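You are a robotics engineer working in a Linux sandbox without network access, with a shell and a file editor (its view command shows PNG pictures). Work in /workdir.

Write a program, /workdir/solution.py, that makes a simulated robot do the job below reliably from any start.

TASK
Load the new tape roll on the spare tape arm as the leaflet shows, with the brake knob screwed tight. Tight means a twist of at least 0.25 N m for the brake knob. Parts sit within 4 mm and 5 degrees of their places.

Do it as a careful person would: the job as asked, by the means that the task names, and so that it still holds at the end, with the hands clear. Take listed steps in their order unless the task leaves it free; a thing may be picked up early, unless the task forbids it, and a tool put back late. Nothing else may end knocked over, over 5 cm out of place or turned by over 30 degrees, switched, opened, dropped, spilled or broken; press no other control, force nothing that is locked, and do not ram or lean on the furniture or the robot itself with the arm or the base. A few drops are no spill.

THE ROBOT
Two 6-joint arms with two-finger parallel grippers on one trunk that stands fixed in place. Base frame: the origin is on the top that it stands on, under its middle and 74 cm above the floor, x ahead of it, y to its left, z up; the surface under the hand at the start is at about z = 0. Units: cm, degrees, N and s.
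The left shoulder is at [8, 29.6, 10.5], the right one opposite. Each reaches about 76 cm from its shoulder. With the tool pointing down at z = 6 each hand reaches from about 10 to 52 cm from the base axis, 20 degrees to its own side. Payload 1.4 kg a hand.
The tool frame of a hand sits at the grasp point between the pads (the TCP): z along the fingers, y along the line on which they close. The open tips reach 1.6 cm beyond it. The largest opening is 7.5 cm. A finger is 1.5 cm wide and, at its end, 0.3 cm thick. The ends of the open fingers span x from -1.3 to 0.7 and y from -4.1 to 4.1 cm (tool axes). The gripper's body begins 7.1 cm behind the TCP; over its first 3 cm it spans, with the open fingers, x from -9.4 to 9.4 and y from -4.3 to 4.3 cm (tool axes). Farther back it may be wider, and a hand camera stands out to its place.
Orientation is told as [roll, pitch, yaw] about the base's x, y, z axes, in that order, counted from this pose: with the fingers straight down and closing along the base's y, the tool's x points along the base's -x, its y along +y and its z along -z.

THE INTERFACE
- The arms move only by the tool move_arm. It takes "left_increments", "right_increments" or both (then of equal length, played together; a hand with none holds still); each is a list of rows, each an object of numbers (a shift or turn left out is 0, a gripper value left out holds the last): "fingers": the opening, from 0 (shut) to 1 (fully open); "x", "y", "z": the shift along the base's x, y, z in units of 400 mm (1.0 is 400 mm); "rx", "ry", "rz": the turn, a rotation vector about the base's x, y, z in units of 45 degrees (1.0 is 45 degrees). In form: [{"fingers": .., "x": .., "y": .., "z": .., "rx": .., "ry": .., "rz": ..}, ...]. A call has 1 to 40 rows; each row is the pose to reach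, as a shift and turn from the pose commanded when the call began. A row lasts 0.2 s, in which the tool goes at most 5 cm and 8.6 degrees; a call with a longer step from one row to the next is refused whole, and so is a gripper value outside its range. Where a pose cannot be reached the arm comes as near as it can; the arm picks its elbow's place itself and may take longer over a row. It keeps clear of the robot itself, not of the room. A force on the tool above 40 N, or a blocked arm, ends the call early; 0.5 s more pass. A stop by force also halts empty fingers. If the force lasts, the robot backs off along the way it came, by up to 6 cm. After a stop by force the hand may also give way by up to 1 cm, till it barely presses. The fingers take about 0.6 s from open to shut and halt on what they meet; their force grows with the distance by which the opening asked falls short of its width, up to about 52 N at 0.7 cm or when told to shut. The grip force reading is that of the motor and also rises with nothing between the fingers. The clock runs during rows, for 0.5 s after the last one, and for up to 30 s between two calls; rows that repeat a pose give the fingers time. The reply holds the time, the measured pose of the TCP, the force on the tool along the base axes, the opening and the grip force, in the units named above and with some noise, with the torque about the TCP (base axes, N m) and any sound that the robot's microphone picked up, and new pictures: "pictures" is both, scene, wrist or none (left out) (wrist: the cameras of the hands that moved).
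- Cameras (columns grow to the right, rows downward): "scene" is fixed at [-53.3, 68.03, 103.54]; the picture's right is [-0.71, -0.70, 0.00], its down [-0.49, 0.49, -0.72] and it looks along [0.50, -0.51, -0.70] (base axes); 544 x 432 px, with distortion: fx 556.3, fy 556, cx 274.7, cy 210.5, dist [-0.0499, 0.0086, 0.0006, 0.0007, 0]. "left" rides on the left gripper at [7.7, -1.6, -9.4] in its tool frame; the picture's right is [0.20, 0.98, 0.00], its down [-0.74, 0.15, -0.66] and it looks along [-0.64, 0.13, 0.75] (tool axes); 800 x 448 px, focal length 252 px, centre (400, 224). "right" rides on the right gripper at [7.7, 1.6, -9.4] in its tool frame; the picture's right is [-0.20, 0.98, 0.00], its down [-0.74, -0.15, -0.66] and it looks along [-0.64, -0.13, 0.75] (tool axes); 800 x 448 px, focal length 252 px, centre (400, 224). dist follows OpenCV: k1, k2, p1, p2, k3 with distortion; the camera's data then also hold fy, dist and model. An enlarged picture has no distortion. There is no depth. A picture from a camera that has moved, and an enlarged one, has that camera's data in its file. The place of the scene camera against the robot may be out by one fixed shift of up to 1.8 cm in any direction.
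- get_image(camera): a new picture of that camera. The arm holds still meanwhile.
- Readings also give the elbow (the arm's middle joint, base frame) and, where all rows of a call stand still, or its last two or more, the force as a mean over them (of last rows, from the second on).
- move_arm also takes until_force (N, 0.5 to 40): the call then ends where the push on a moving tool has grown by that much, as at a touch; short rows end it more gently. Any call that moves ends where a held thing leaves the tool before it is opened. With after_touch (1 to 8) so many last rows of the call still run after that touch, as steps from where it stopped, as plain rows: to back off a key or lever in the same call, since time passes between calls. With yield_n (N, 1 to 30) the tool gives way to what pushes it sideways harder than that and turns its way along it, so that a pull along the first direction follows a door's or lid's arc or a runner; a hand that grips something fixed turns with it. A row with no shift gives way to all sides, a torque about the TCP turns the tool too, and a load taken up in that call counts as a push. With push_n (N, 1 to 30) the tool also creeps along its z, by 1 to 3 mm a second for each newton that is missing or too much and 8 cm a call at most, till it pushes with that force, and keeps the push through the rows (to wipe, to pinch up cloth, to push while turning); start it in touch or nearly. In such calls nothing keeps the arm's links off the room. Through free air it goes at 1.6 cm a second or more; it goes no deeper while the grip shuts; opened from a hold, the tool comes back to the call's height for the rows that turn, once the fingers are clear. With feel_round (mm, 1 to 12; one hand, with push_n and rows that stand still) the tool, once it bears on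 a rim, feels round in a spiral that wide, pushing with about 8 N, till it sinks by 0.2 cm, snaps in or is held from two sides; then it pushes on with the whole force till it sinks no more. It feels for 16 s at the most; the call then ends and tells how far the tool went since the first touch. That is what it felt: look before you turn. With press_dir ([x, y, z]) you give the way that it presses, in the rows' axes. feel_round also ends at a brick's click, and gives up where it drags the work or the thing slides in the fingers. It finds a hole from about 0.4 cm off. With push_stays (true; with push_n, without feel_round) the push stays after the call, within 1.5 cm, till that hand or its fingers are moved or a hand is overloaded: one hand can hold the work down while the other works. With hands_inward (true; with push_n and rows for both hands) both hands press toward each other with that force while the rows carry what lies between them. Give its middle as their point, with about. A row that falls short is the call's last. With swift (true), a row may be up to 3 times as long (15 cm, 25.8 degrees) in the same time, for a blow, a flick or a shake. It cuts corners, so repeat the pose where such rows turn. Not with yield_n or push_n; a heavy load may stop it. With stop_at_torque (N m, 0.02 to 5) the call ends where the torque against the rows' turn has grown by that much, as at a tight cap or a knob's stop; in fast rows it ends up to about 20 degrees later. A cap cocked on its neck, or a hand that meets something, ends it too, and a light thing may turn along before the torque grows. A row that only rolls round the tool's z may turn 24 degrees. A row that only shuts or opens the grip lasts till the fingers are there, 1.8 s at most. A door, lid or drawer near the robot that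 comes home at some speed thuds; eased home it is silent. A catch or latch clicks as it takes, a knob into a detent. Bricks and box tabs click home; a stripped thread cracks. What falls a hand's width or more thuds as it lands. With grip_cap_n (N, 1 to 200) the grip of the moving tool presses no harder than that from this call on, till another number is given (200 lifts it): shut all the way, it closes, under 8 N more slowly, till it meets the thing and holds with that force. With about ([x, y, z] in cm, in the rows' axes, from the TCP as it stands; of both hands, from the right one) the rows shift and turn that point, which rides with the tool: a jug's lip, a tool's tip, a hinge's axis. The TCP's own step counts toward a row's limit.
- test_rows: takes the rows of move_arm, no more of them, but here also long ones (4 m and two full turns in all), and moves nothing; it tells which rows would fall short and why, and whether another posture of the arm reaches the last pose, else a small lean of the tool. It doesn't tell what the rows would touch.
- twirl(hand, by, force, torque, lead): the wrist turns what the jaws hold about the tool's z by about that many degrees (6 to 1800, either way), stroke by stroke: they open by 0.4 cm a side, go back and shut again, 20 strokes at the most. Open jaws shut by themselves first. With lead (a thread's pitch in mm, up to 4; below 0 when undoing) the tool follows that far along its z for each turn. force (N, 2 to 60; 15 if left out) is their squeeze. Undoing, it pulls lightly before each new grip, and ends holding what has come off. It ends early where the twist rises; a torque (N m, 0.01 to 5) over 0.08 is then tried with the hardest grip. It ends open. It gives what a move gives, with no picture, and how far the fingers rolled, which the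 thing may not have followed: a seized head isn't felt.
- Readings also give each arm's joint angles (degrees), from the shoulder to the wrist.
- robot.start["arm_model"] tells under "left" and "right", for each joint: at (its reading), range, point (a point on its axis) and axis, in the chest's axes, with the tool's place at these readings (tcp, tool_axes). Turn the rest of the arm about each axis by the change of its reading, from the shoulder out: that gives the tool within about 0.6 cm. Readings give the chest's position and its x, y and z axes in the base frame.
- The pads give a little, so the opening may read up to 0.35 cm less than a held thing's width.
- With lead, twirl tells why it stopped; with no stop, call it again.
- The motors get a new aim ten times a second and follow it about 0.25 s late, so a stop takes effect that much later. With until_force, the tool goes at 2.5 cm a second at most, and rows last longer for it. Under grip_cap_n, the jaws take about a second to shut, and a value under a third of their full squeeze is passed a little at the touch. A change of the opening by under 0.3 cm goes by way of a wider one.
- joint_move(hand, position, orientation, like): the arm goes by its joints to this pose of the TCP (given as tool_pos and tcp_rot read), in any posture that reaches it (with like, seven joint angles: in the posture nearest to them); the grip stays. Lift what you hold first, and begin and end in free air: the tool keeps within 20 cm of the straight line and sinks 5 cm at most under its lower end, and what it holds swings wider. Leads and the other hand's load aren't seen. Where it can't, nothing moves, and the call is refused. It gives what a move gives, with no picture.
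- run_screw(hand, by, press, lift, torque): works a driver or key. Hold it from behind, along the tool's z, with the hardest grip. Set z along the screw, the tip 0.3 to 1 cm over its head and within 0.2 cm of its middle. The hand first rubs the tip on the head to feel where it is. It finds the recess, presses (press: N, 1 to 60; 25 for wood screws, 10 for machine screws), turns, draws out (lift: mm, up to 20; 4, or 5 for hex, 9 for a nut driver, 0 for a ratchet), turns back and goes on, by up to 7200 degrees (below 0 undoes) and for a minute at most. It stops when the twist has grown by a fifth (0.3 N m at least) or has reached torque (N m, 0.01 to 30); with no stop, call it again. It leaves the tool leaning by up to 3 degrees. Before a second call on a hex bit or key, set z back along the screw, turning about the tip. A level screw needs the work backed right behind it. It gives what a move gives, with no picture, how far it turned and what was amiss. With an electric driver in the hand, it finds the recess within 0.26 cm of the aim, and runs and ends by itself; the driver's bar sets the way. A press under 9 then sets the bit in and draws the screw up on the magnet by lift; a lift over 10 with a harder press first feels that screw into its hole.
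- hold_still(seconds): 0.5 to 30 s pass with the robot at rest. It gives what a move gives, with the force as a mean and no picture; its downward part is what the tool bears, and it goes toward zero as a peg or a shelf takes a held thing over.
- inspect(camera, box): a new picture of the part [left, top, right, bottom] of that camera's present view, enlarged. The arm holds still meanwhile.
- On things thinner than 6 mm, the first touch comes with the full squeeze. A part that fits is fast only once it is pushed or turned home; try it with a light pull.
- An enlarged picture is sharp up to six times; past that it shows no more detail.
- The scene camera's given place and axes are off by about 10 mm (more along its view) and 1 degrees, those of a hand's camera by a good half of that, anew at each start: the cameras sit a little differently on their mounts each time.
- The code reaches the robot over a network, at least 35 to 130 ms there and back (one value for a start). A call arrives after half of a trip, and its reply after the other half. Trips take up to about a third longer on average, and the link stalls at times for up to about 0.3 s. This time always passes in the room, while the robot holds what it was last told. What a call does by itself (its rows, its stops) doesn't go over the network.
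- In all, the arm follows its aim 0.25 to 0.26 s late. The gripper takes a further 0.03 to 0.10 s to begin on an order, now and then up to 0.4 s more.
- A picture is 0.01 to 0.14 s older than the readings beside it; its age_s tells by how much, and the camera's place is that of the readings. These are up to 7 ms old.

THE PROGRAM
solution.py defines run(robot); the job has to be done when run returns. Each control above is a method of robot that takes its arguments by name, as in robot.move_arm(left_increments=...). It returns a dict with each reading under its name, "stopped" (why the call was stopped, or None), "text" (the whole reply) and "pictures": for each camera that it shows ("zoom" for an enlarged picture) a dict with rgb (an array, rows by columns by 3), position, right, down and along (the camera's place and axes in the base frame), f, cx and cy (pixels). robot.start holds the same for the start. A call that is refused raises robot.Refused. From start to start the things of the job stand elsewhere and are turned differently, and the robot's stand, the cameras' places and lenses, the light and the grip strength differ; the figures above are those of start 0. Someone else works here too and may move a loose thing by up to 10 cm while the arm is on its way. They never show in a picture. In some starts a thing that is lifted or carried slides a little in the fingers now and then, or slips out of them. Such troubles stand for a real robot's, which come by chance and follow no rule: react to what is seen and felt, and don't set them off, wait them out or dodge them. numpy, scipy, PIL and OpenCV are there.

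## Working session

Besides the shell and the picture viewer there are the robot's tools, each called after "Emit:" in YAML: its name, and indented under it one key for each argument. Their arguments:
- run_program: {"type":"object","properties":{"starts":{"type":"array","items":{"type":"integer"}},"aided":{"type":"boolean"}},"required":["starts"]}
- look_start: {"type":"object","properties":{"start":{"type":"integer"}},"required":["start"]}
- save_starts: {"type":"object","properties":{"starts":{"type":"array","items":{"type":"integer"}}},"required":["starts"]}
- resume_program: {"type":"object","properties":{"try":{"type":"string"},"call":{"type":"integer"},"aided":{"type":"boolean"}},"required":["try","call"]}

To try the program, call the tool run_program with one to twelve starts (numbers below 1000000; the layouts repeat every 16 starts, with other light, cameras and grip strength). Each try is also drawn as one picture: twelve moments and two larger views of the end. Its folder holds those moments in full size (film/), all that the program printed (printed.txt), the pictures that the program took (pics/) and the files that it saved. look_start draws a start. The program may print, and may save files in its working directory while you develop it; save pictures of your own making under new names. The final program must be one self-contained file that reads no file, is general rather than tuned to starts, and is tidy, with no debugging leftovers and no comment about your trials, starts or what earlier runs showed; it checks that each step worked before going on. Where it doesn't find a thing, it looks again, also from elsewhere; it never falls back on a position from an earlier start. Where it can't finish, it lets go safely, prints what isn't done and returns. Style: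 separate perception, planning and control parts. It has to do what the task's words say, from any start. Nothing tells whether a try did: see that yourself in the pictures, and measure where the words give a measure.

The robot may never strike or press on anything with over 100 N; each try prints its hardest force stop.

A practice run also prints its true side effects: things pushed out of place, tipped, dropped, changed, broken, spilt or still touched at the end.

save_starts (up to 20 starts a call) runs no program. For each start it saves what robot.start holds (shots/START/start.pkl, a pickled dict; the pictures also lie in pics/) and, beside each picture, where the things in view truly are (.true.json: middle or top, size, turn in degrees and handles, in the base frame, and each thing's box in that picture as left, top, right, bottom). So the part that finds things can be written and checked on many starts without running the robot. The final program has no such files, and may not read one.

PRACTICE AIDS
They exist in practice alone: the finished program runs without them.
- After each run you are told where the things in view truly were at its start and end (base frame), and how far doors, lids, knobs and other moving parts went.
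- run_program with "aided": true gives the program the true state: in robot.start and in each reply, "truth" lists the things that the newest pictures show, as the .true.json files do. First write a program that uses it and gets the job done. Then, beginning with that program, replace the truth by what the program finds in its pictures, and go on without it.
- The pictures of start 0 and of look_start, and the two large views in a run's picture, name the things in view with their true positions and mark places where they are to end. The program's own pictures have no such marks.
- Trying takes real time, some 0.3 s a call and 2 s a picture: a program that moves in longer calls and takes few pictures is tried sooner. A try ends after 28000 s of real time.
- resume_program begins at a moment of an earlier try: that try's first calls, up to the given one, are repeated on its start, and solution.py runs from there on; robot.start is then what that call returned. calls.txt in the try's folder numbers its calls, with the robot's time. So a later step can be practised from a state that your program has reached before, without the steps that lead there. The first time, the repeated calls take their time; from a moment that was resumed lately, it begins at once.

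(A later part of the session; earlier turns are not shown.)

```bash
cd /workdir && cat src/g_handling.py src/h_job.py
```

```text
# ======================================================================================
# The job: handling
# ======================================================================================

TIGHT = 0.5         # N m beyond the joints' friction: twice what the task asks
THREAD_TURNS = (THREAD_START - THINGS["knob"].seat) / THREAD_PITCH


def reach_for(rig, grip):
    """Bring the open fingers round a part, guided by close looks."""
    world, arm, name = rig.world, rig.arms[grip.hand], grip.name
    expected = world.pose(name)

    def look(any_turn):
        if world.parent[name] is None:
            world.loosen(name, 0.3 * (ON_TABLE if world.stands(name) else ANY_WAY))
        if not study(rig, grip.hand, [name], any_turn)[0]:
            world.lose(name)
            raise Setback(f"the {THINGS[name].title} is not where it was")

    arm.opening = grip.opening()
    arm.travel_to(grip.approach(world, expected), expected)
    arm.settle()
    before = {other: world.pose(other)[:3, 3] for other in world.parent}
    glance(rig, grip.hand)
    look(any_turn=True)
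    if any(length(world.pose(other)[:3, 3] - place) > 1.5 for other, place in before.items()):
        raise Setback("something has been moved")
    arm.slide(grip.approach(world, world.pose(name)))
    arm.glide(arm.postures(between(arm.aimed_pose(), grip.pose(world.pose(name)) @ shift(z=-0.4), 6)), 1.0, until_force=18)
    arm.settle(1.0)
    look(any_turn=False)
    arm.slide(shift(z=-0.2) @ grip.pose(world.pose(name)))


def close_on(rig, grip):
    arm = rig.arms[grip.hand]
    arm.set_fingers(0)
    if not arm.grips(grip.name):
        rig.world.lose(grip.name)
        raise Setback(f"the fingers missed the {THINGS[grip.name].title}")


def take(rig, grip):
    """Pick a part up and lift it clear."""
    world, arm, name = rig.world, rig.arms[grip.hand], grip.name
    reach_for(rig, grip)
    close_on(rig, grip)
    place = world.pose(name)
    world.hand_over(name, grip.hand, np.r_[[0.25] * 3, 3 * DEG, 3 * DEG, 4 * DEG])
    arm.slide(shift(z=3.0) @ grip.pose(place))
    arm.slide(grip.lifted(world, place))
    arm.settle()
    study_load(rig, arm)


def wiggle(size):
    """Twists that go round twice in a circle that widens and closes again, with a slight rocking."""
    a = np.linspace(0, 4 * np.pi, 28)[1:, None]
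    rocking = 4 * DEG * np.c_[np.cos(a / 2), np.sin(a / 2), 0 * a]
    return size * np.sin(a / 4) * np.c_[np.cos(a), np.sin(a), 0 * a, rocking]


def lower(rig, grip, place, slack):
    """Lower the held part until it stops, wiggling it past whatever it catches on.

    True if it stopped within `slack` above `place`.
    """
    world, arm = rig.world, rig.arms[grip.hand]

    def height():
        return (world.pose(grip.name) - place)[2, 3]

    aim, wiggles = height(), 0
    while True:
        before, aim = height(), aim - 0.7
        arm.slide(carrying_pose(world, grip, shift(z=aim) @ place), 0.4)
        if height() < -1.0:
            return False
        if before - height() > 0.25 or height() - aim < 0.8:
            continue
        if height() > slack:
            study_load(rig, arm)
        if height() < slack or wiggles == 2:
            return height() < slack
        wiggles += 1
        arm.play(arm.postures([carrying_pose(world, grip, shift(z=aim) @ place @ nudge(twist))
                               for twist in wiggle(0.35 * wiggles)]))
        aim = min(aim + 0.7, height())


def let_go(rig, grip, parent):
    """Open the fingers without dragging the part, and draw them out."""
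    world, arm, name = rig.world, rig.arms[grip.hand], grip.name
    arm.relax()
    world.hand_over(name, parent, np.r_[0.1, 0.1, 0.1, DEG, DEG, 4 * DEG])
    arm.set_fingers(THINGS[name].grip_width + (0.8 if grip.hold().offset else 2.0))
    arm.withdraw(grip.approach(world, world.pose(name)))


def put_down(rig, grip, spot):
    """Set the held part down on the table at the pose `spot`.  If that leans, it has to be looked for afterwards."""
    world, arm, name = rig.world, rig.arms[grip.hand], grip.name
    arm.travel_to(carrying_pose(world, grip, shift(z=tallest(world) + 3) @ spot), spot)
    arm.settle()
    glance(rig, grip.hand)
    study_load(rig, arm)
    if clearance(world, grip.hand, arm.postures([carrying_pose(world, grip, spot)]), floor=None)[0] < 0.5:
        raise Setback("the place on the table is no longer free")
    arm.slide(carrying_pose(world, grip, shift(z=1.0) @ spot))
    if not lower(rig, grip, spot, 0.8):
        raise Setback(f"the {THINGS[name].title} did not come down on the table")
    let_go(rig, grip, None)
    if lean(spot) > 10 * DEG:
        world.lose(name)
        return
    x, y, _ = world.pose(name)[:3, 3]
    world.put(name, None, shift(x, y) @ spin(heading(world.pose(name))), 0.4 * ON_TABLE)
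    if not study(rig, grip.hand, [name], any_turn=True)[0]:
        world.lose(name)
        raise Setback(f"the {THINGS[name].title} does not stand where it was put")


def line_up(rig, grip, height):
    """Hold the part over the spindle until both cameras agree that it is on the axis."""
    world, arm, observer = rig.world, rig.arms[grip.hand], other_hand(grip.hand)
    for _ in range(4):
        arm.slide(carrying_pose(world, grip, on_spindle(world, height)))
        arm.settle(1.2)
        sighted = [study_spindle(rig, hand) for hand in (grip.hand, observer)]
        study_load(rig, arm, observer)
        miss = inverse(on_spindle(world, height)) @ world.pose(grip.name)
        if any(sighted) and length(miss[:2, 3]) < THINGS[grip.name].aim and lean(miss) < 1.2 * DEG:
            return


def mount(rig, grip):
    """Lower the held part onto the spindle, let go and see how it sits.  The knob is started on its thread."""
    world, arm, observer = rig.world, rig.arms[grip.hand], other_hand(grip.hand)
    name, thing, rest = grip.name, THINGS[grip.name], REST[grip.name]
    arm.travel_to(carrying_pose(world, grip, on_spindle(world, HOVER)), world.pose("arm"))
    arm.settle()
    way = arm.postures([carrying_pose(world, grip, on_spindle(world, z)) for z in np.linspace(HOVER, rest, 3)])
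    watch_spindle(rig, observer, min(thing.radius, 5), (thing.seat, HOVER + 0.7 * thing.height), way,
                  (world.pose("arm") - world.pose((grip.hand, "mount")))[:3, 3])
    study_load(rig, arm, observer)
    for _ in range(3):
        line_up(rig, grip, thing.capture + 0.6)
        if lower(rig, grip, on_spindle(world, rest), min(0.35 * (thing.capture - rest), 0.9)):
            break
        arm.slide(carrying_pose(world, grip, on_spindle(world, thing.capture + 1.2)), 0.5)
    else:
        raise Setback(f"the {thing.title} does not go onto the spindle")
    if name == "knob":
        turned_grip = replace(grip, azimuth=grip.azimuth - START_STEPS * STEP)
        arm.glide(arm.postures([carrying_pose(world, replace(grip, azimuth=azimuth), on_spindle(world, rest - 0.7))
                                for azimuth in np.linspace(grip.azimuth, turned_grip.azimuth, 5)]), 2.0)
        grip = turned_grip
    let_go(rig, grip, "arm")
    measure_seat(rig, name, (observer, grip.hand))
    if not sits_at(world, name, rest):
        raise Setback(f"the {thing.title} does not sit right")
    world.hold_to(name, shift(z=rest), (0.1, 0.1, 0.1 if name == "knob" else 0.05, 0.5 * DEG, 0.5 * DEG))


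class Screwing:
    """Turns the knob stroke by stroke, with the hand swinging round the spindle."""

    def __init__(self, rig):
        self.rig, self.world = rig, rig.world
        self.grip, self.reach = plan_strokes(rig.world)
        self.arm = rig.arms[self.grip.hand]
        self.idle_twists = []

    def pose(self, turn, press=0.0):
        grip = replace(self.grip, azimuth=self.grip.azimuth + turn)
        return grip.pose(on_spindle(self.world, self.world.value["knob"][2, 3] - press))

    def position(self):
        """How far the hand has truly swung from the middle of its arc."""
        return heading(self.arm.pose() @ inverse(self.pose(0)))

    def swing(self, turn, press=0.0, pace=4.0, **options):
        now = heading(self.arm.aimed_pose() @ inverse(self.pose(0)))
        self.arm.glide(self.arm.postures([self.pose(a, press) for a in np.linspace(now, turn, 13)[1:]]), pace, **options)

    def twist(self):
        """The torque with which the knob resists being turned clockwise, joint friction included."""
        reply, hand = self.rig.reply, self.grip.hand
        lever = (self.arm.pose() - self.world.pose("arm"))[:3, 3] / 100
        return reply[hand + "_wrist_torque"][2] + np.cross(lever, reply[hand + "_wrist_force"])[2]

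    def regrip(self, turn):
        self.arm.set_fingers(THINGS["knob"].grip_width + 1.6)
        self.swing(turn)
        close_on(self.rig, self.grip)

    def stroke(self, sense, press):
        """One stroke, clockwise if `sense` is 1.  True if the knob resisted before its end."""
        self.regrip(sense * self.reach)
        start, resisted = self.position(), False
        try:
            self.swing(-sense * self.reach, press, 2.5, **({"stop_at_torque": 0.3} if sense > 0 else {}))
            self.idle_twists += [self.twist()] * (sense > 0)
        except Stopped:
            resisted = True
        turn = self.position() - start
        self.world.turn("knob", turn)
        self.world.value["knob"] = shift(z=turn / (2 * np.pi) * THREAD_PITCH) @ self.world.value["knob"]
        return resisted

    def measure(self):
        """The knob's height as the camera sees it, with the fingers open in the middle of their arc."""
        self.arm.set_fingers(self.grip.opening())
        self.swing(0.0)
        self.arm.settle(1.0)
        study_spindle(self.rig, self.grip.hand)
        self.world.loosen("knob", (0.02, 0.02, 0.3, 0.5 * DEG, 0.5 * DEG, 0))
        if not study(self.rig, self.grip.hand, ["knob"], any_turn=True)[0]:
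            raise Setback("the brake knob does not show between the fingers")
        return self.world.value["knob"][2, 3]

    def run_down(self):
        """Screw the knob down until it resists.  False if it does not follow the thread."""
        strokes = int(np.ceil(2 * np.pi / self.reach))      # for two turns
        height = self.world.value["knob"][2, 3]
        for _ in range(int(THREAD_TURNS)):
            press = 0.6 if height > THREAD_START - 0.12 else 0.15
            if any(self.stroke(1, press) for _ in range(strokes)):
                return True
            height = self.measure()
        return False

    def pull_tight(self):
        """Go on in small steps until the measured twist is high enough; returns it."""
        friction = max(np.median(self.idle_twists), 0) if self.idle_twists else 0.2
        twists = []
        for _ in range(3):
            self.regrip(self.reach / 2)
            for turn in np.arange(self.reach / 2, -self.reach, -4 * DEG)[1:]:
                self.arm.play(self.arm.postures([self.pose(turn)] * 2))
                twists.append(self.twist() - friction)
                if min(twists[-3:]) > TIGHT and len(twists) >= 3:
                    self.arm.relax()
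                    return min(twists[-3:])
            self.arm.relax()
        raise Setback("the brake knob does not get tight")

    def undo(self):
        """Screw the knob back up until it is loose."""
        for _ in range(int((THREAD_START - self.world.value["knob"][2, 3]) / THREAD_PITCH * np.pi / self.reach) + 3):
            self.stroke(-1, 0.0)

    def leave(self):
        self.arm.set_fingers(self.grip.opening())
        self.swing(0.0)
        self.arm.withdraw(self.grip.approach(self.world, self.world.pose("knob")))


def tighten(rig):
    """Screw the knob down on the disc and tighten it; returns the twist that was measured."""
    screwing = Screwing(rig)
    rig.arms[other_hand(screwing.grip.hand)].travel(WATCH)
    reach_for(rig, screwing.grip)
    if not screwing.run_down() or screwing.measure() > THINGS["knob"].seat + 0.3:
        screwing.undo()
        screwing.leave()
        return None
    twist = screwing.pull_tight()
    screwing.leave()
    return twist


# ======================================================================================
# The job: the order of the steps, and what to do after a setback
# ======================================================================================

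MOST_STEPS = 60
MOST_REPEATS = 6    # of one and the same setback


def stand_back(rig):
    for arm in sorted(rig.arms.values(), key=lambda arm: -arm.pose()[2, 3]):
        if not arm.load():
            arm.opening = FULL_GAP
            arm.travel(WATCH)


def back_out(arm):
    """Open empty fingers and draw them back from among the things."""
    world = arm.world
    arm.relax()
    arm.set_fingers(min(max(arm.opening, world.gap[arm.hand] + 1.0), FULL_GAP))
    by_spindle = "arm" in world.parent and off_axis(world, arm.pose()) < 10
    rise = (SPINDLE_TIP if by_spindle else tallest(world)) + 4 - arm.pose()[2, 3]
    if rise > 0:
        arm.withdraw(arm.pose() @ shift(z=-1.1 * rise))


def put_away(rig, arm):
    """Leave a held part on the nearest free place, as nearly upright as can be."""
    world, name = rig.world, arm.load()
    rise = HOVER - THINGS[name].span(world.pose(name))[0]
    if rise > 0.5 and off_axis(world, world.pose(name)) < THINGS[name].radius + 1:
        arm.slide(shift(z=rise) @ arm.aimed_pose(), 0.5)
    stand_back(rig)
    put_down(rig, *plan_set_down(world, name))


def recover(rig):
    """Get both hands empty and clear."""
    for _ in range(4):
        try:
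            for arm in rig.arms.values():
                if not arm.load():
                    back_out(arm)
            for arm in rig.arms.values():
                if arm.load():
                    put_away(rig, arm)
            return stand_back(rig)
        except Setback as setback:
            print(f"While clearing the hands: {setback}.")


class Job:
    """Picks each step from the state that the things are seen to be in."""

    def __init__(self, rig):
        self.rig, self.world = rig, rig.world
        self.failed = []        # grips that did not work out
        self.twist = None       # with which the knob was pulled tight

    @contextmanager
    def trying(self, grip):
        self.failed.append(grip)
        yield
        self.failed.pop()

    def to_mount(self):
        return list(dropwhile(lambda name: sits_at(self.world, name, REST[name]), ORDER))

    def astray(self):
        """The parts that are neither standing on the table nor on the spindle in their turn, highest first."""
        to_mount, world = self.to_mount(), self.world
        astray = [name for name in to_mount if name in world.parent
                  and not world.stands(name) and (name != to_mount[0] or world.parent[name] != "arm")]
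        return sorted(astray, key=lambda name: -THINGS[name].middle(world.pose(name))[2])

    def rescue(self, name):
        """Take a part from wherever it has landed and leave it on a free place."""
        grip = plan_rescue(self.world, name, self.failed)
        if not grip:
            raise Setback(f"no hand can take the {THINGS[name].title} where it lies")
        with self.trying(grip):
            take(self.rig, grip)
        put_away(self.rig, self.rig.arms[grip.hand])

    def set_aside(self, name):
        at_table, at_spot, spot = plan_relay(self.world, name, self.failed)
        with self.trying(at_table):
            take(self.rig, at_table)
        put_down(self.rig, at_spot, spot)

    def fit(self, name):
        """Bring a part onto the spindle, or at least to where one hand can do that."""
        plan = plan_transfer(self.world, name, self.failed)
        if not plan:
            return self.set_aside(name)
        with self.trying(plan[0]):
            take(self.rig, plan[0])
            mount(self.rig, plan[1])

    def fasten(self):
        self.twist = tighten(self.rig)
        if self.twist is None:      # it did not follow the thread and is loose again
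            stand_back(self.rig)
            self.fit("knob")

    def step(self):
        """Do what is due next.  True once the whole job has been seen to be done."""
        for name in THINGS:
            if name not in self.world.parent or (name in self.world.on(None) and self.rig.misses[name] >= 3):
                search(self.rig, name)
        unseen = [name for name in THINGS if name not in self.world.parent]
        if "arm" not in unseen and (astray := self.astray()):
            self.rescue(astray[0])
        elif unseen:
            raise Setback(f"the {THINGS[unseen[0]].title} is not to be seen")
        elif to_mount := self.to_mount():
            self.twist = None
            if blocking := in_the_way(self.world, to_mount[0]):
                self.set_aside(blocking[0])
            else:
                self.fit(to_mount[0])
        elif self.twist is None:
            self.fasten()
        else:
            return True
        return False

    def carry_out(self):
        setbacks = Counter()
        for _ in range(MOST_STEPS):
            try:
                done = self.step()
                stand_back(self.rig)
                if done:
                    return True
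            except Setback as setback:
                print(f"Setback: {setback}.")
                recover(self.rig)
                setbacks[str(setback)] += 1
                if setbacks[str(setback)] > MOST_REPEATS:
                    break
        return False


def run(robot):
    rig = Rig(robot)
    leave_start(rig)
    survey(rig)
    job = Job(rig)
    print("Done" if job.carry_out() else "Not done", job.twist)
```

```bash
cd /workdir && cat dev/tip.py dev/settip.sh dev/devlog.py build.py dev/edit.py
```

```text
import os,json
class Finished(BaseException): pass
def upset(rig,job,rng,name,target,over,height=1,keep=0):
    w=rig.world
    takes=[(abs(abs(t)-40)/5+table_grip(w,s,w.pose(name))[0],table_grip(w,s,w.pose(name))[1]) for t in ((20,30,35,40) if over or name=='hub' else (-20,-30,-35,-40)) for _,s in grip_styles(name,[t])]
    if not w.stands(name): takes=[(c-abs(g.tilt/DEG-20)/15-abs(g.tilt)/DEG/10,g) for c,g in rescue_grips(w,name)]
    grip=cheapest(takes)[0];take(rig,grip);arm=rig.arms[grip.hand];th=THINGS[name]
    lim=w.chain[grip.hand].limits+(6*DEG,-6*DEG)
    q=rng.uniform(np.maximum(lim[:,0],np.radians([-60,-30,30,-90,0,-120])),np.minimum(lim[:,1],np.radians([110,90,150,90,180,120])),(250000,6))
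    T=w.arm(grip.hand,q)[0];P=T@w.value[name];M=(P@shift(z=th.height/2))[:,:3,3]
    ok=(M[:,0]>14)&(M[:,0]<34)&(abs(M[:,1])<45)&(M[:,2]<25)&(T[:,2,2]<0.0)
    q,P,M=q[ok],P[ok],M[ok]
    low=carry(P,th.skeleton[::5])[...,2].min(1);L=np.degrees(np.arccos(P[:,2,2]))
    if over: 
        at=w.pose(over)[:2,3]+rng.normal(size=2)*2.5;cost=length(M[:,:2]-at)/1.5+abs(low-height)/2
    else:
        free=np.array([s[:2,3] for s in free_spots(w,name)]);cost=length(M[:,None,:2]-free).min(1)/1.5+abs(low-height)
    cost=cost+abs(L-target)/7+100*(low<.8)
    o=np.argsort(cost)[:1500];o=o[(clearance(w,grip.hand,q[o],floor=.5)>1)&(outreach(w,grip.hand,q[o])<FRONT)]
    k=o[0];arm.travel(q[k]);arm.settle()
    w.lose(name);arm.set_fingers(FULL_GAP);arm.sag=np.zeros(6)
    arm.withdraw(arm.pose()@shift(z=-7));recover(rig);rig.robot.get_image(camera='scene')
    t=rig.robot.truth[name];print('UPSET',name,'released at lean %.0f low %.1f ->'%(L[k],low[k]),t['centre'],t['tilt'])
def run(robot):
    plans=json.load(open('/workdir/tmp/tip.json'));k=len(os.listdir('/workdir/tmp/tipcount'));open(f'/workdir/tmp/tipcount/{k}','w')
    rng=np.random.default_rng(int(abs(robot.start['left_tool_pos'][0]*1e4)))
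    rig=Rig(robot);leave_start(rig);survey(rig);job=Job(rig);w=rig.world
    fit=job.fit
    def stop(*a): raise Finished
    for item in plans[k%len(plans)]:
        if item=='finish':
            job.fit=fit;job.__dict__.pop('fasten',None);job.__dict__.pop('set_aside',None);print('finished',job.carry_out(),job.twist);return
        try:
            if isinstance(item,str):
                job.fit=lambda n:(fit(n) if ORDER.index(n)<=ORDER.index(item) else stop());job.fasten=stop;job.__dict__.pop('set_aside',None)
            else:
                job.fit=job.fasten=job.set_aside=stop
                try:
                    upset(rig,job,rng,*item)
                    if len(item)>4: search(rig,item[0]);continue
                except Setback as e: print('harness:',e);recover(rig)
            print('GAVE UP',job.carry_out());return
        except Finished:
            rig.robot.get_image(camera='scene')
            if not isinstance(item,str): print('AFTER',tell(item[0]))
#!/bin/bash
cd /workdir; rm -rf tmp/tipcount; mkdir -p tmp/tipcount; echo "$1" > tmp/tip.json; python build.py devlog tip; python -c "import ast,json;ast.parse(open('solution.py').read());json.load(open('tmp/tip.json'))"
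import pickle,time,sys,traceback,copy
np.set_printoptions(precision=2,suppress=True,linewidth=200)
class Log:
    def __init__(s,robot):
        s.r=robot;s.start=robot.start;s.Refused=robot.Refused;s.f=open('log.pkl','wb');s.n=0;s.truth={};s.put('start',{},robot.start);s.t=0
    def put(s,n,k,r):
        r=dict(r);r['pictures']={c:dict(p,rgb=cv2.imencode('.jpg',p['rgb'][...,::-1],[cv2.IMWRITE_JPEG_QUALITY,98,cv2.IMWRITE_JPEG_SAMPLING_FACTOR,cv2.IMWRITE_JPEG_SAMPLING_FACTOR_444])[1],bgr=True) for c,p in r.get('pictures',{}).items()}
        for t in r.get('truth') or []: s.truth[t['name'].split()[-1]]=t
        pickle.dump((n,k,r),s.f);s.f.flush()
    def __getattr__(s,n):
        if n.startswith('__'): raise AttributeError(n)
        def f(**k):
            r=getattr(s.r,n)(**k);s.n+=1;s.put(n,k,r);s.t=r.get('time_s',s.t)
            odd=[l for l in r['text'].split('\n') if not l.startswith(('left_','right_','time_s','chest','left joints','right joints'))]
            if odd and n not in('inspect','get_image'): note('!',odd)
            return r
        return f
DETAIL=open('detail.txt','w')
def note(*a):
    print(f'[{RIG[0].robot.n} {RIG[0].robot.t:.0f}s]',*a,file=DETAIL,flush=True)
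_print=print
def say(*a):
    _print(f'[{RIG[0].robot.n}]',*a);note('**',*a)
_track,_match=track,match_outline
VIEWS=open('views.pkl','wb');LAST=[];STATES=open('states.pkl','wb')
def match_outline(w,v,k,*a):
    m=_match(w,v,k,*a);LAST.append(m);return m
def track(w,v,key,*a,**k):
    LAST.clear();r=_track(w,v,key,*a,**k);ms=[m for m in LAST if m]
    if ms:
        m=max(ms,key=lambda m:m.quality)
        if RIG[0].robot.n>23 and key not in HANDS: note(f'      {v.hand} x{v.focal/251.6:.1f} {key} {bool(r)} n{m.count} q{m.quality:.2f}',m.twist[:3],np.degrees(m.twist[3:]))
        pickle.dump(dict(n=RIG[0].robot.n,hand=v.hand,key=key,ok=r,q_=m.quality,value=w.value,parent=w.parent,q=w.q,gap=w.gap,tint=RIG[0].tint(v.hand),focal=v.focal),VIEWS);VIEWS.flush()
    return r
RIG=[]
_Rig=Rig
def Rig(robot):
    RIG.append(_Rig(Log(robot)));return RIG[0]
def tell(name):
    rig=RIG[0];w=rig.world
    if name not in w.parent or 'arm' not in w.parent: return f'{name} lost'
    t=rig.robot.truth.get(name);P=w.pose(name);A=w.pose('arm')
    c=carry(P,[(0,0,THINGS[name].height/2)])[0]-A[:3,3]
    return f"{name}@{w.parent[name]} {c} lean {lean(P)/DEG:.1f}"+(f" | truth {t['centre']} {t['tilt']}" if t else '')
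def feel(arm):
    r=arm.rig.reply;h=arm.hand;D=arm.pose();A=arm.aimed_pose()
    return f'z {D[2,3]:.2f} lag {(D-A)[:3,3]} {np.degrees(turn_of(D[:3,:3]@A[:3,:3].T))} F {r[h+"_wrist_force"]} M {r[h+"_wrist_torque"]} gap {r[h+"_finger_gap"]}'
def snapshot(tag):
    rig=RIG[0];w=rig.world
    pickle.dump(dict(n=rig.robot.n,tag=tag,w=(w.value,w.parent,w.covariance,w.q,w.gap),tints=rig.tints,reply=dict(rig.reply,pictures={}),arms={h:(a.aim,a.sag,a.opening) for h,a in rig.arms.items()}),STATES);STATES.flush()
def short(x):
    if isinstance(x,Grip): return f'<{x.name} {x.hand} t{x.tilt/DEG:.0f} s{x.side} a{x.azimuth/DEG:.0f}>'
    if isinstance(x,np.ndarray) and x.shape==(4,4): return f'{x[:3,3]} l{lean(x)/DEG:.0f}'
    if isinstance(x,Arm): return x.hand
    return str(x) if isinstance(x,(str,int,float,bool)) else ''
def traced(f,owner=None):
    def g(*a,**k):
        name=next((x.name if isinstance(x,Grip) else x for x in a if isinstance(x,Grip) or isinstance(x,str) and x in THINGS),None)
        if name is None: name=next((x.load() for x in a if isinstance(x,Arm)),None)
        if f.__name__ in('fit','tighten','recover','search','rescue','put_away'): snapshot(f.__name__)
        note('>',f.__name__,*map(short,a))
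        try: r=f(*a,**k)
        except Setback as e: note('X',f.__name__,e);raise
        if owner: note('<',f.__name__,short(r),'twist %.2f'%a[0].twist(),feel(a[0].arm),tell('knob'))
        else: note('<',f.__name__,short(r),tell(name) if name else '')
        return r
    return g
for _n in 'tighten recover search take reach_for put_down mount line_up lower let_go study_load measure_seat put_away'.split(): globals()[_n]=traced(globals()[_n])
for _n in 'fit rescue set_aside'.split(): setattr(Job,_n,traced(getattr(Job,_n)))
for _n in 'stroke measure pull_tight undo'.split(): setattr(Screwing,_n,traced(getattr(Screwing,_n),True))
_slide=Arm.slide
def slide(s,*a,**k):
    _slide(s,*a,**k)
    if s.load(): note('    slide',feel(s))
Arm.slide=slide
_survey=survey
def survey(rig):
    _survey(rig)
    for n in THINGS: note(tell(n))
    if 'arm' in rig.world.parent: note('spindle',rig.world.pose('arm')[:3,3],heading(rig.world.pose('arm'))/DEG)
_lf=locate_fallen
FALLEN=open('fallen.pkl','wb')
def locate_fallen(w,views,name,place):
    pickle.dump(dict(w=(w.value,w.parent,w.covariance,w.q,w.gap),name=name,place=place,truth=RIG[0].robot.truth.get(name),views=[dict(vars(v),rgb=cv2.imencode('.png',np.clip(v.rgb*.7,0,255).astype(np.uint8))[1],slopes={},reply=dict(v.reply,pictures={})) for v in views]),FALLEN);FALLEN.flush()
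    note('> locate_fallen',name,place,len(views));_lf(w,views,name,place);note('< locate_fallen',tell(name))
def print(*a,**k):
    if k: _print(*a,**k)
    else: say(*a)
import glob,sys,os
os.chdir('/workdir')
src=''.join(open(f).read() for f in sorted(glob.glob('src/*.py'))).rstrip()+'\n'
open('dev/core.py','w').write(src)
if len(sys.argv)>1:
    open('solution.py','w').write(src if sys.argv[1]=='final' else src+''.join('\n'+open(f'dev/{n}.py').read() for n in sys.argv[1:]))
def sub(p,*pairs):
    p='/workdir/src/'+p;s=open(p).read()
    for a,b in pairs:
        assert s.count(a)==1,(p,a,s.count(a))
        s=s.replace(a,b)
    open(p,'w').write(s)
def swap(p,start,end,new):
    p='/workdir/src/'+p;s=open(p).read()
    i=s.index(start);j=s.index(end,i) if end else len(s)
    open(p,'w').write(s[:i]+new+s[j:])
```

```bash
cd /workdir && ls runs/021_start4 runs/021_start6; cat runs/021_start4/printed.txt; tail -40 runs/021_start4/detail.txt | cut -c1-260
```

```text
runs/021_start4:
calls.txt
detail.txt
fallen.pkl
film
film.png
log.pkl
pics
printed.txt
solution.py
states.pkl
views.pkl

runs/021_start6:
calls.txt
detail.txt
fallen.pkl
film
film.png
log.pkl
pics
printed.txt
solution.py
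states.pkl
views.pkl
[46] UPSET disc released at lean 94 low 5.2 -> [9.9, 17.4, 1.0] 0
[82] AFTER disc@None [-20.9   17.97   1.02] lean 0.0 | truth [9.9, 17.4, 1.0] 0
[93] harness: the right arm stopped: out of reach
[111] AFTER disc@None [-18.12  12.63   1.02] lean 0.0 | truth [12.9, 12.6, 1.0] 0
[81 185s]       left x4.1 disc True n86 q0.75 [-0.08 -0.12  0.18] [ 0.45 -0.07  0.04]
[81 185s]       right x6.0 disc True n110 q0.70 [-0.17  0.09  0.23] [ 0.19 -0.22 -0.02]
[81 185s]       right x5.4 disc True n107 q0.81 [0.19 0.04 0.18] [0.13 0.16 0.09]
[81 185s]       right x5.7 disc True n103 q0.84 [0.12 0.02 0.18] [-0.08  0.22  0.04]
[81 185s] < locate_fallen disc@None [-20.9   17.97   1.02] lean 0.0 | truth [9.9, 17.4, 1.0] 0
[81 185s] < search  disc@None [-20.9   17.97   1.02] lean 0.0 | truth [9.9, 17.4, 1.0] 0
[82 185s] ** AFTER disc@None [-20.9   17.97   1.02] lean 0.0 | truth [9.9, 17.4, 1.0] 0
[82 185s] > take  <disc right t-30 s1 a-20>
[82 185s] > reach_for  <disc right t-30 s1 a-20>
[85 205s]       right x1.0 roll True n80 q0.91 [-0.05 -0.27  0.29] [-0.12 -0.25 -0.13]
[85 205s]       right x1.0 disc True n108 q0.85 [-0.32 -0.13  0.29] [0.08 0.12 0.01]
[86 205s]       right x2.6 disc True n107 q0.88 [0.02 0.   0.18] [-0.01 -0.11 -0.01]
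[90 215s]       right x1.8 disc True n96 q0.92 [-0.12  0.06  0.26] [ 0.28 -0.22  0.03]
[91 216s] < reach_for  disc@None [-21.23  17.76   1.02] lean 0.0 | truth [9.8, 17.5, 1.0] 0
[93 220s] ! ["right hand out of reach, approached as far as the arm can: row 3 (row 3: the arm would meet the robot's body; short by 1.0 cm and 0.0 degrees)"]
[93 220s] X take the right arm stopped: out of reach
[93 220s] ** harness: the right arm stopped: out of reach
[93 220s] > recover 
[95 223s] > put_away  right
[95 223s] > put_down  <disc right t-30 s1 a-24> [14. 12.  0.] l0
[98 227s]       right x1.0 roll True n38 q0.97 [ 0.14 -0.25  0.02] [-0.17 -0.12 -0.2 ]
[98 227s]       right x1.0 disc True n101 q0.91 [-0.04  0.08  0.04] [-0.17 -0.3   0.  ]
[98 227s] > study_load  right
[99 227s]       right x1.8 disc True n99 q0.94 [-0.01 -0.    0.03] [ 0.17 -0.5   0.01]
[99 227s] < study_load  disc@right [-18.59  12.75  10.43] lean 1.3 | truth [12.5, 12.5, 10.3] 2
[100 232s]     slide z 4.47 lag [0.06 0.03 1.18] [ 0.52 -1.01 -0.02] F [-1.2, 0.8, 0.4] M [-0.06, -0.05, -0.03] gap 3.99
[100 232s] > lower  <disc right t-30 s1 a-24> [14. 12.  0.] l0 0.8
[101 233s]     slide z 4.37 lag [ 0.08 -0.02  0.62] [ 0.3  -0.83 -0.07] F [-1.3, -2.6, -0.5] M [-0.02, -0.06, -0.05] gap 3.99
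[102 234s]     slide z 3.93 lag [0.18 0.12 0.87] [ 0.57 -1.07 -0.16] F [0.1, 0.5, 0.9] M [-0.06, 0.0, -0.02] gap 3.99
[103 236s]     slide z 3.36 lag [0.19 0.15 1.  ] [ 0.53 -0.95 -0.13] F [-0.5, -1.9, 1.5] M [-0.05, 0.01, -0.01] gap 3.99
[104 237s]     slide z 2.59 lag [0.18 0.15 0.93] [ 0.57 -1.08 -0.08] F [-1.1, 1.1, 0.1] M [-0.06, -0.02, 0.0] gap 3.99
[105 239s]     slide z 2.44 lag [0.08 0.21 1.48] [ 0.97 -0.6  -0.12] F [0.1, -0.2, 1.6] M [-0.13, 0.03, 0.02] gap 3.99
[105 239s] < lower  disc@right [-18.01  12.83   1.18] lean 1.1 | truth [13.0, 12.6, 1.1] 1
[105 239s] > let_go  <disc right t-30 s1 a-24> 
[108 245s] < let_go  disc@None [-18.19  12.87   1.26] lean 1.0 | truth [12.9, 12.6, 1.0] 0
[109 245s]       right x2.6 disc True n109 q0.92 [ 0.08 -0.24  0.15] [ 0.1  -0.22  0.01]
[109 245s] < put_down  disc@None [-18.12  12.63   1.02] lean 0.0 | truth [12.9, 12.6, 1.0] 0
[109 245s] < put_away  disc@None [-18.12  12.63   1.02] lean 0.0 | truth [12.9, 12.6, 1.0] 0
[110 250s] < recover  
[111 250s] ** AFTER disc@None [-18.12  12.63   1.02] lean 0.0 | truth [12.9, 12.6, 1.0] 0
```

```bash
cd /workdir && cat runs/021_start6/printed.txt; grep -v "^\[[0-9]* [0-9]*s\]       " runs/021_start6/detail.txt | grep -v "slide z" | cut -c1-220 | tail -60
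```

```text
[47] UPSET knob released at lean 84 low 2.6 -> [26.6, -33.7, 1.2] 0
[123] UPSET knob released at lean 79 low 1.9 -> [23.5, -44.2, 1.2] 0
[173] AFTER knob@None [ -8.38 -44.26   1.2 ] lean 0.0 | truth [23.5, -44.2, 1.2] 0
[22 36s] arm@None [-0.02  0.01  6.1 ] lean 0.2
[22 36s] hub@None [-18.15 -10.86   3.32] lean 0.0 | truth [13.2, -11.1, 3.3] 0
[22 36s] roll@None [-8.97 14.23  2.42] lean 0.1 | truth [21.8, 14.0, 2.4] 0
[22 36s] disc@None [ -3.57 -23.35   1.01] lean 0.2 | truth [27.8, -23.3, 1.0] 0
[22 36s] knob@None [  9.78 -14.13   1.19] lean 0.0 | truth [41.0, -13.9, 1.2] 0
[22 36s] spindle [30.28 -0.99 -0.01] -0.9358753912219395
[22 36s] > take  <knob right t-30 s1 a-81>
[22 36s] > reach_for  <knob right t-30 s1 a-81>
[31 76s] < reach_for  knob@None [  9.57 -14.14   1.19] lean 0.0 | truth [41.0, -13.9, 1.2] 0
[35 85s] > study_load  right
[36 85s] < study_load  knob@right [ 10.29 -18.9   11.43] lean 0.7 | truth [41.8, -18.7, 11.1] 1
[36 85s] < take  knob@right [ 10.29 -18.9   11.43] lean 0.7 | truth [41.8, -18.7, 11.1] 1
[40 105s] > recover 
[46 117s] < recover  
[47 117s] ** UPSET knob released at lean 84 low 2.6 -> [26.6, -33.7, 1.2] 0
[47 117s] > search  knob
[98 180s] > locate_fallen knob [ 25.  -34.5   1.5] 7
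[98 180s] < locate_fallen knob@None [ -5.12 -33.75   1.19] lean 0.0 | truth [26.6, -33.7, 1.2] 0
[98 180s] < search  knob@None [ -5.12 -33.75   1.19] lean 0.0 | truth [26.6, -33.7, 1.2] 0
[98 180s] > take  <knob right t-30 s1 a-118>
[98 180s] > reach_for  <knob right t-30 s1 a-118>
[107 220s] < reach_for  knob@None [ -5.19 -33.61   1.19] lean 0.0 | truth [26.6, -33.7, 1.2] 0
[111 230s] > study_load  right
[112 230s] < study_load  knob@right [ -7.44 -38.06  12.02] lean 1.5 | truth [24.3, -38.2, 11.8] 0
[112 230s] < take  knob@right [ -7.44 -38.06  12.02] lean 1.5 | truth [24.3, -38.2, 11.8] 0
[116 247s] > recover 
[122 258s] < recover  
[123 258s] ** UPSET knob released at lean 79 low 1.9 -> [23.5, -44.2, 1.2] 0
[123 258s] > search  knob
[172 322s] > locate_fallen knob [ 21.75 -44.75   1.5 ] 6
[172 322s] < locate_fallen knob@None [ -8.38 -44.26   1.2 ] lean 0.0 | truth [23.5, -44.2, 1.2] 0
[172 322s] < search  knob@None [ -8.38 -44.26   1.2 ] lean 0.0 | truth [23.5, -44.2, 1.2] 0
[173 322s] ** AFTER knob@None [ -8.38 -44.26   1.2 ] lean 0.0 | truth [23.5, -44.2, 1.2] 0
```

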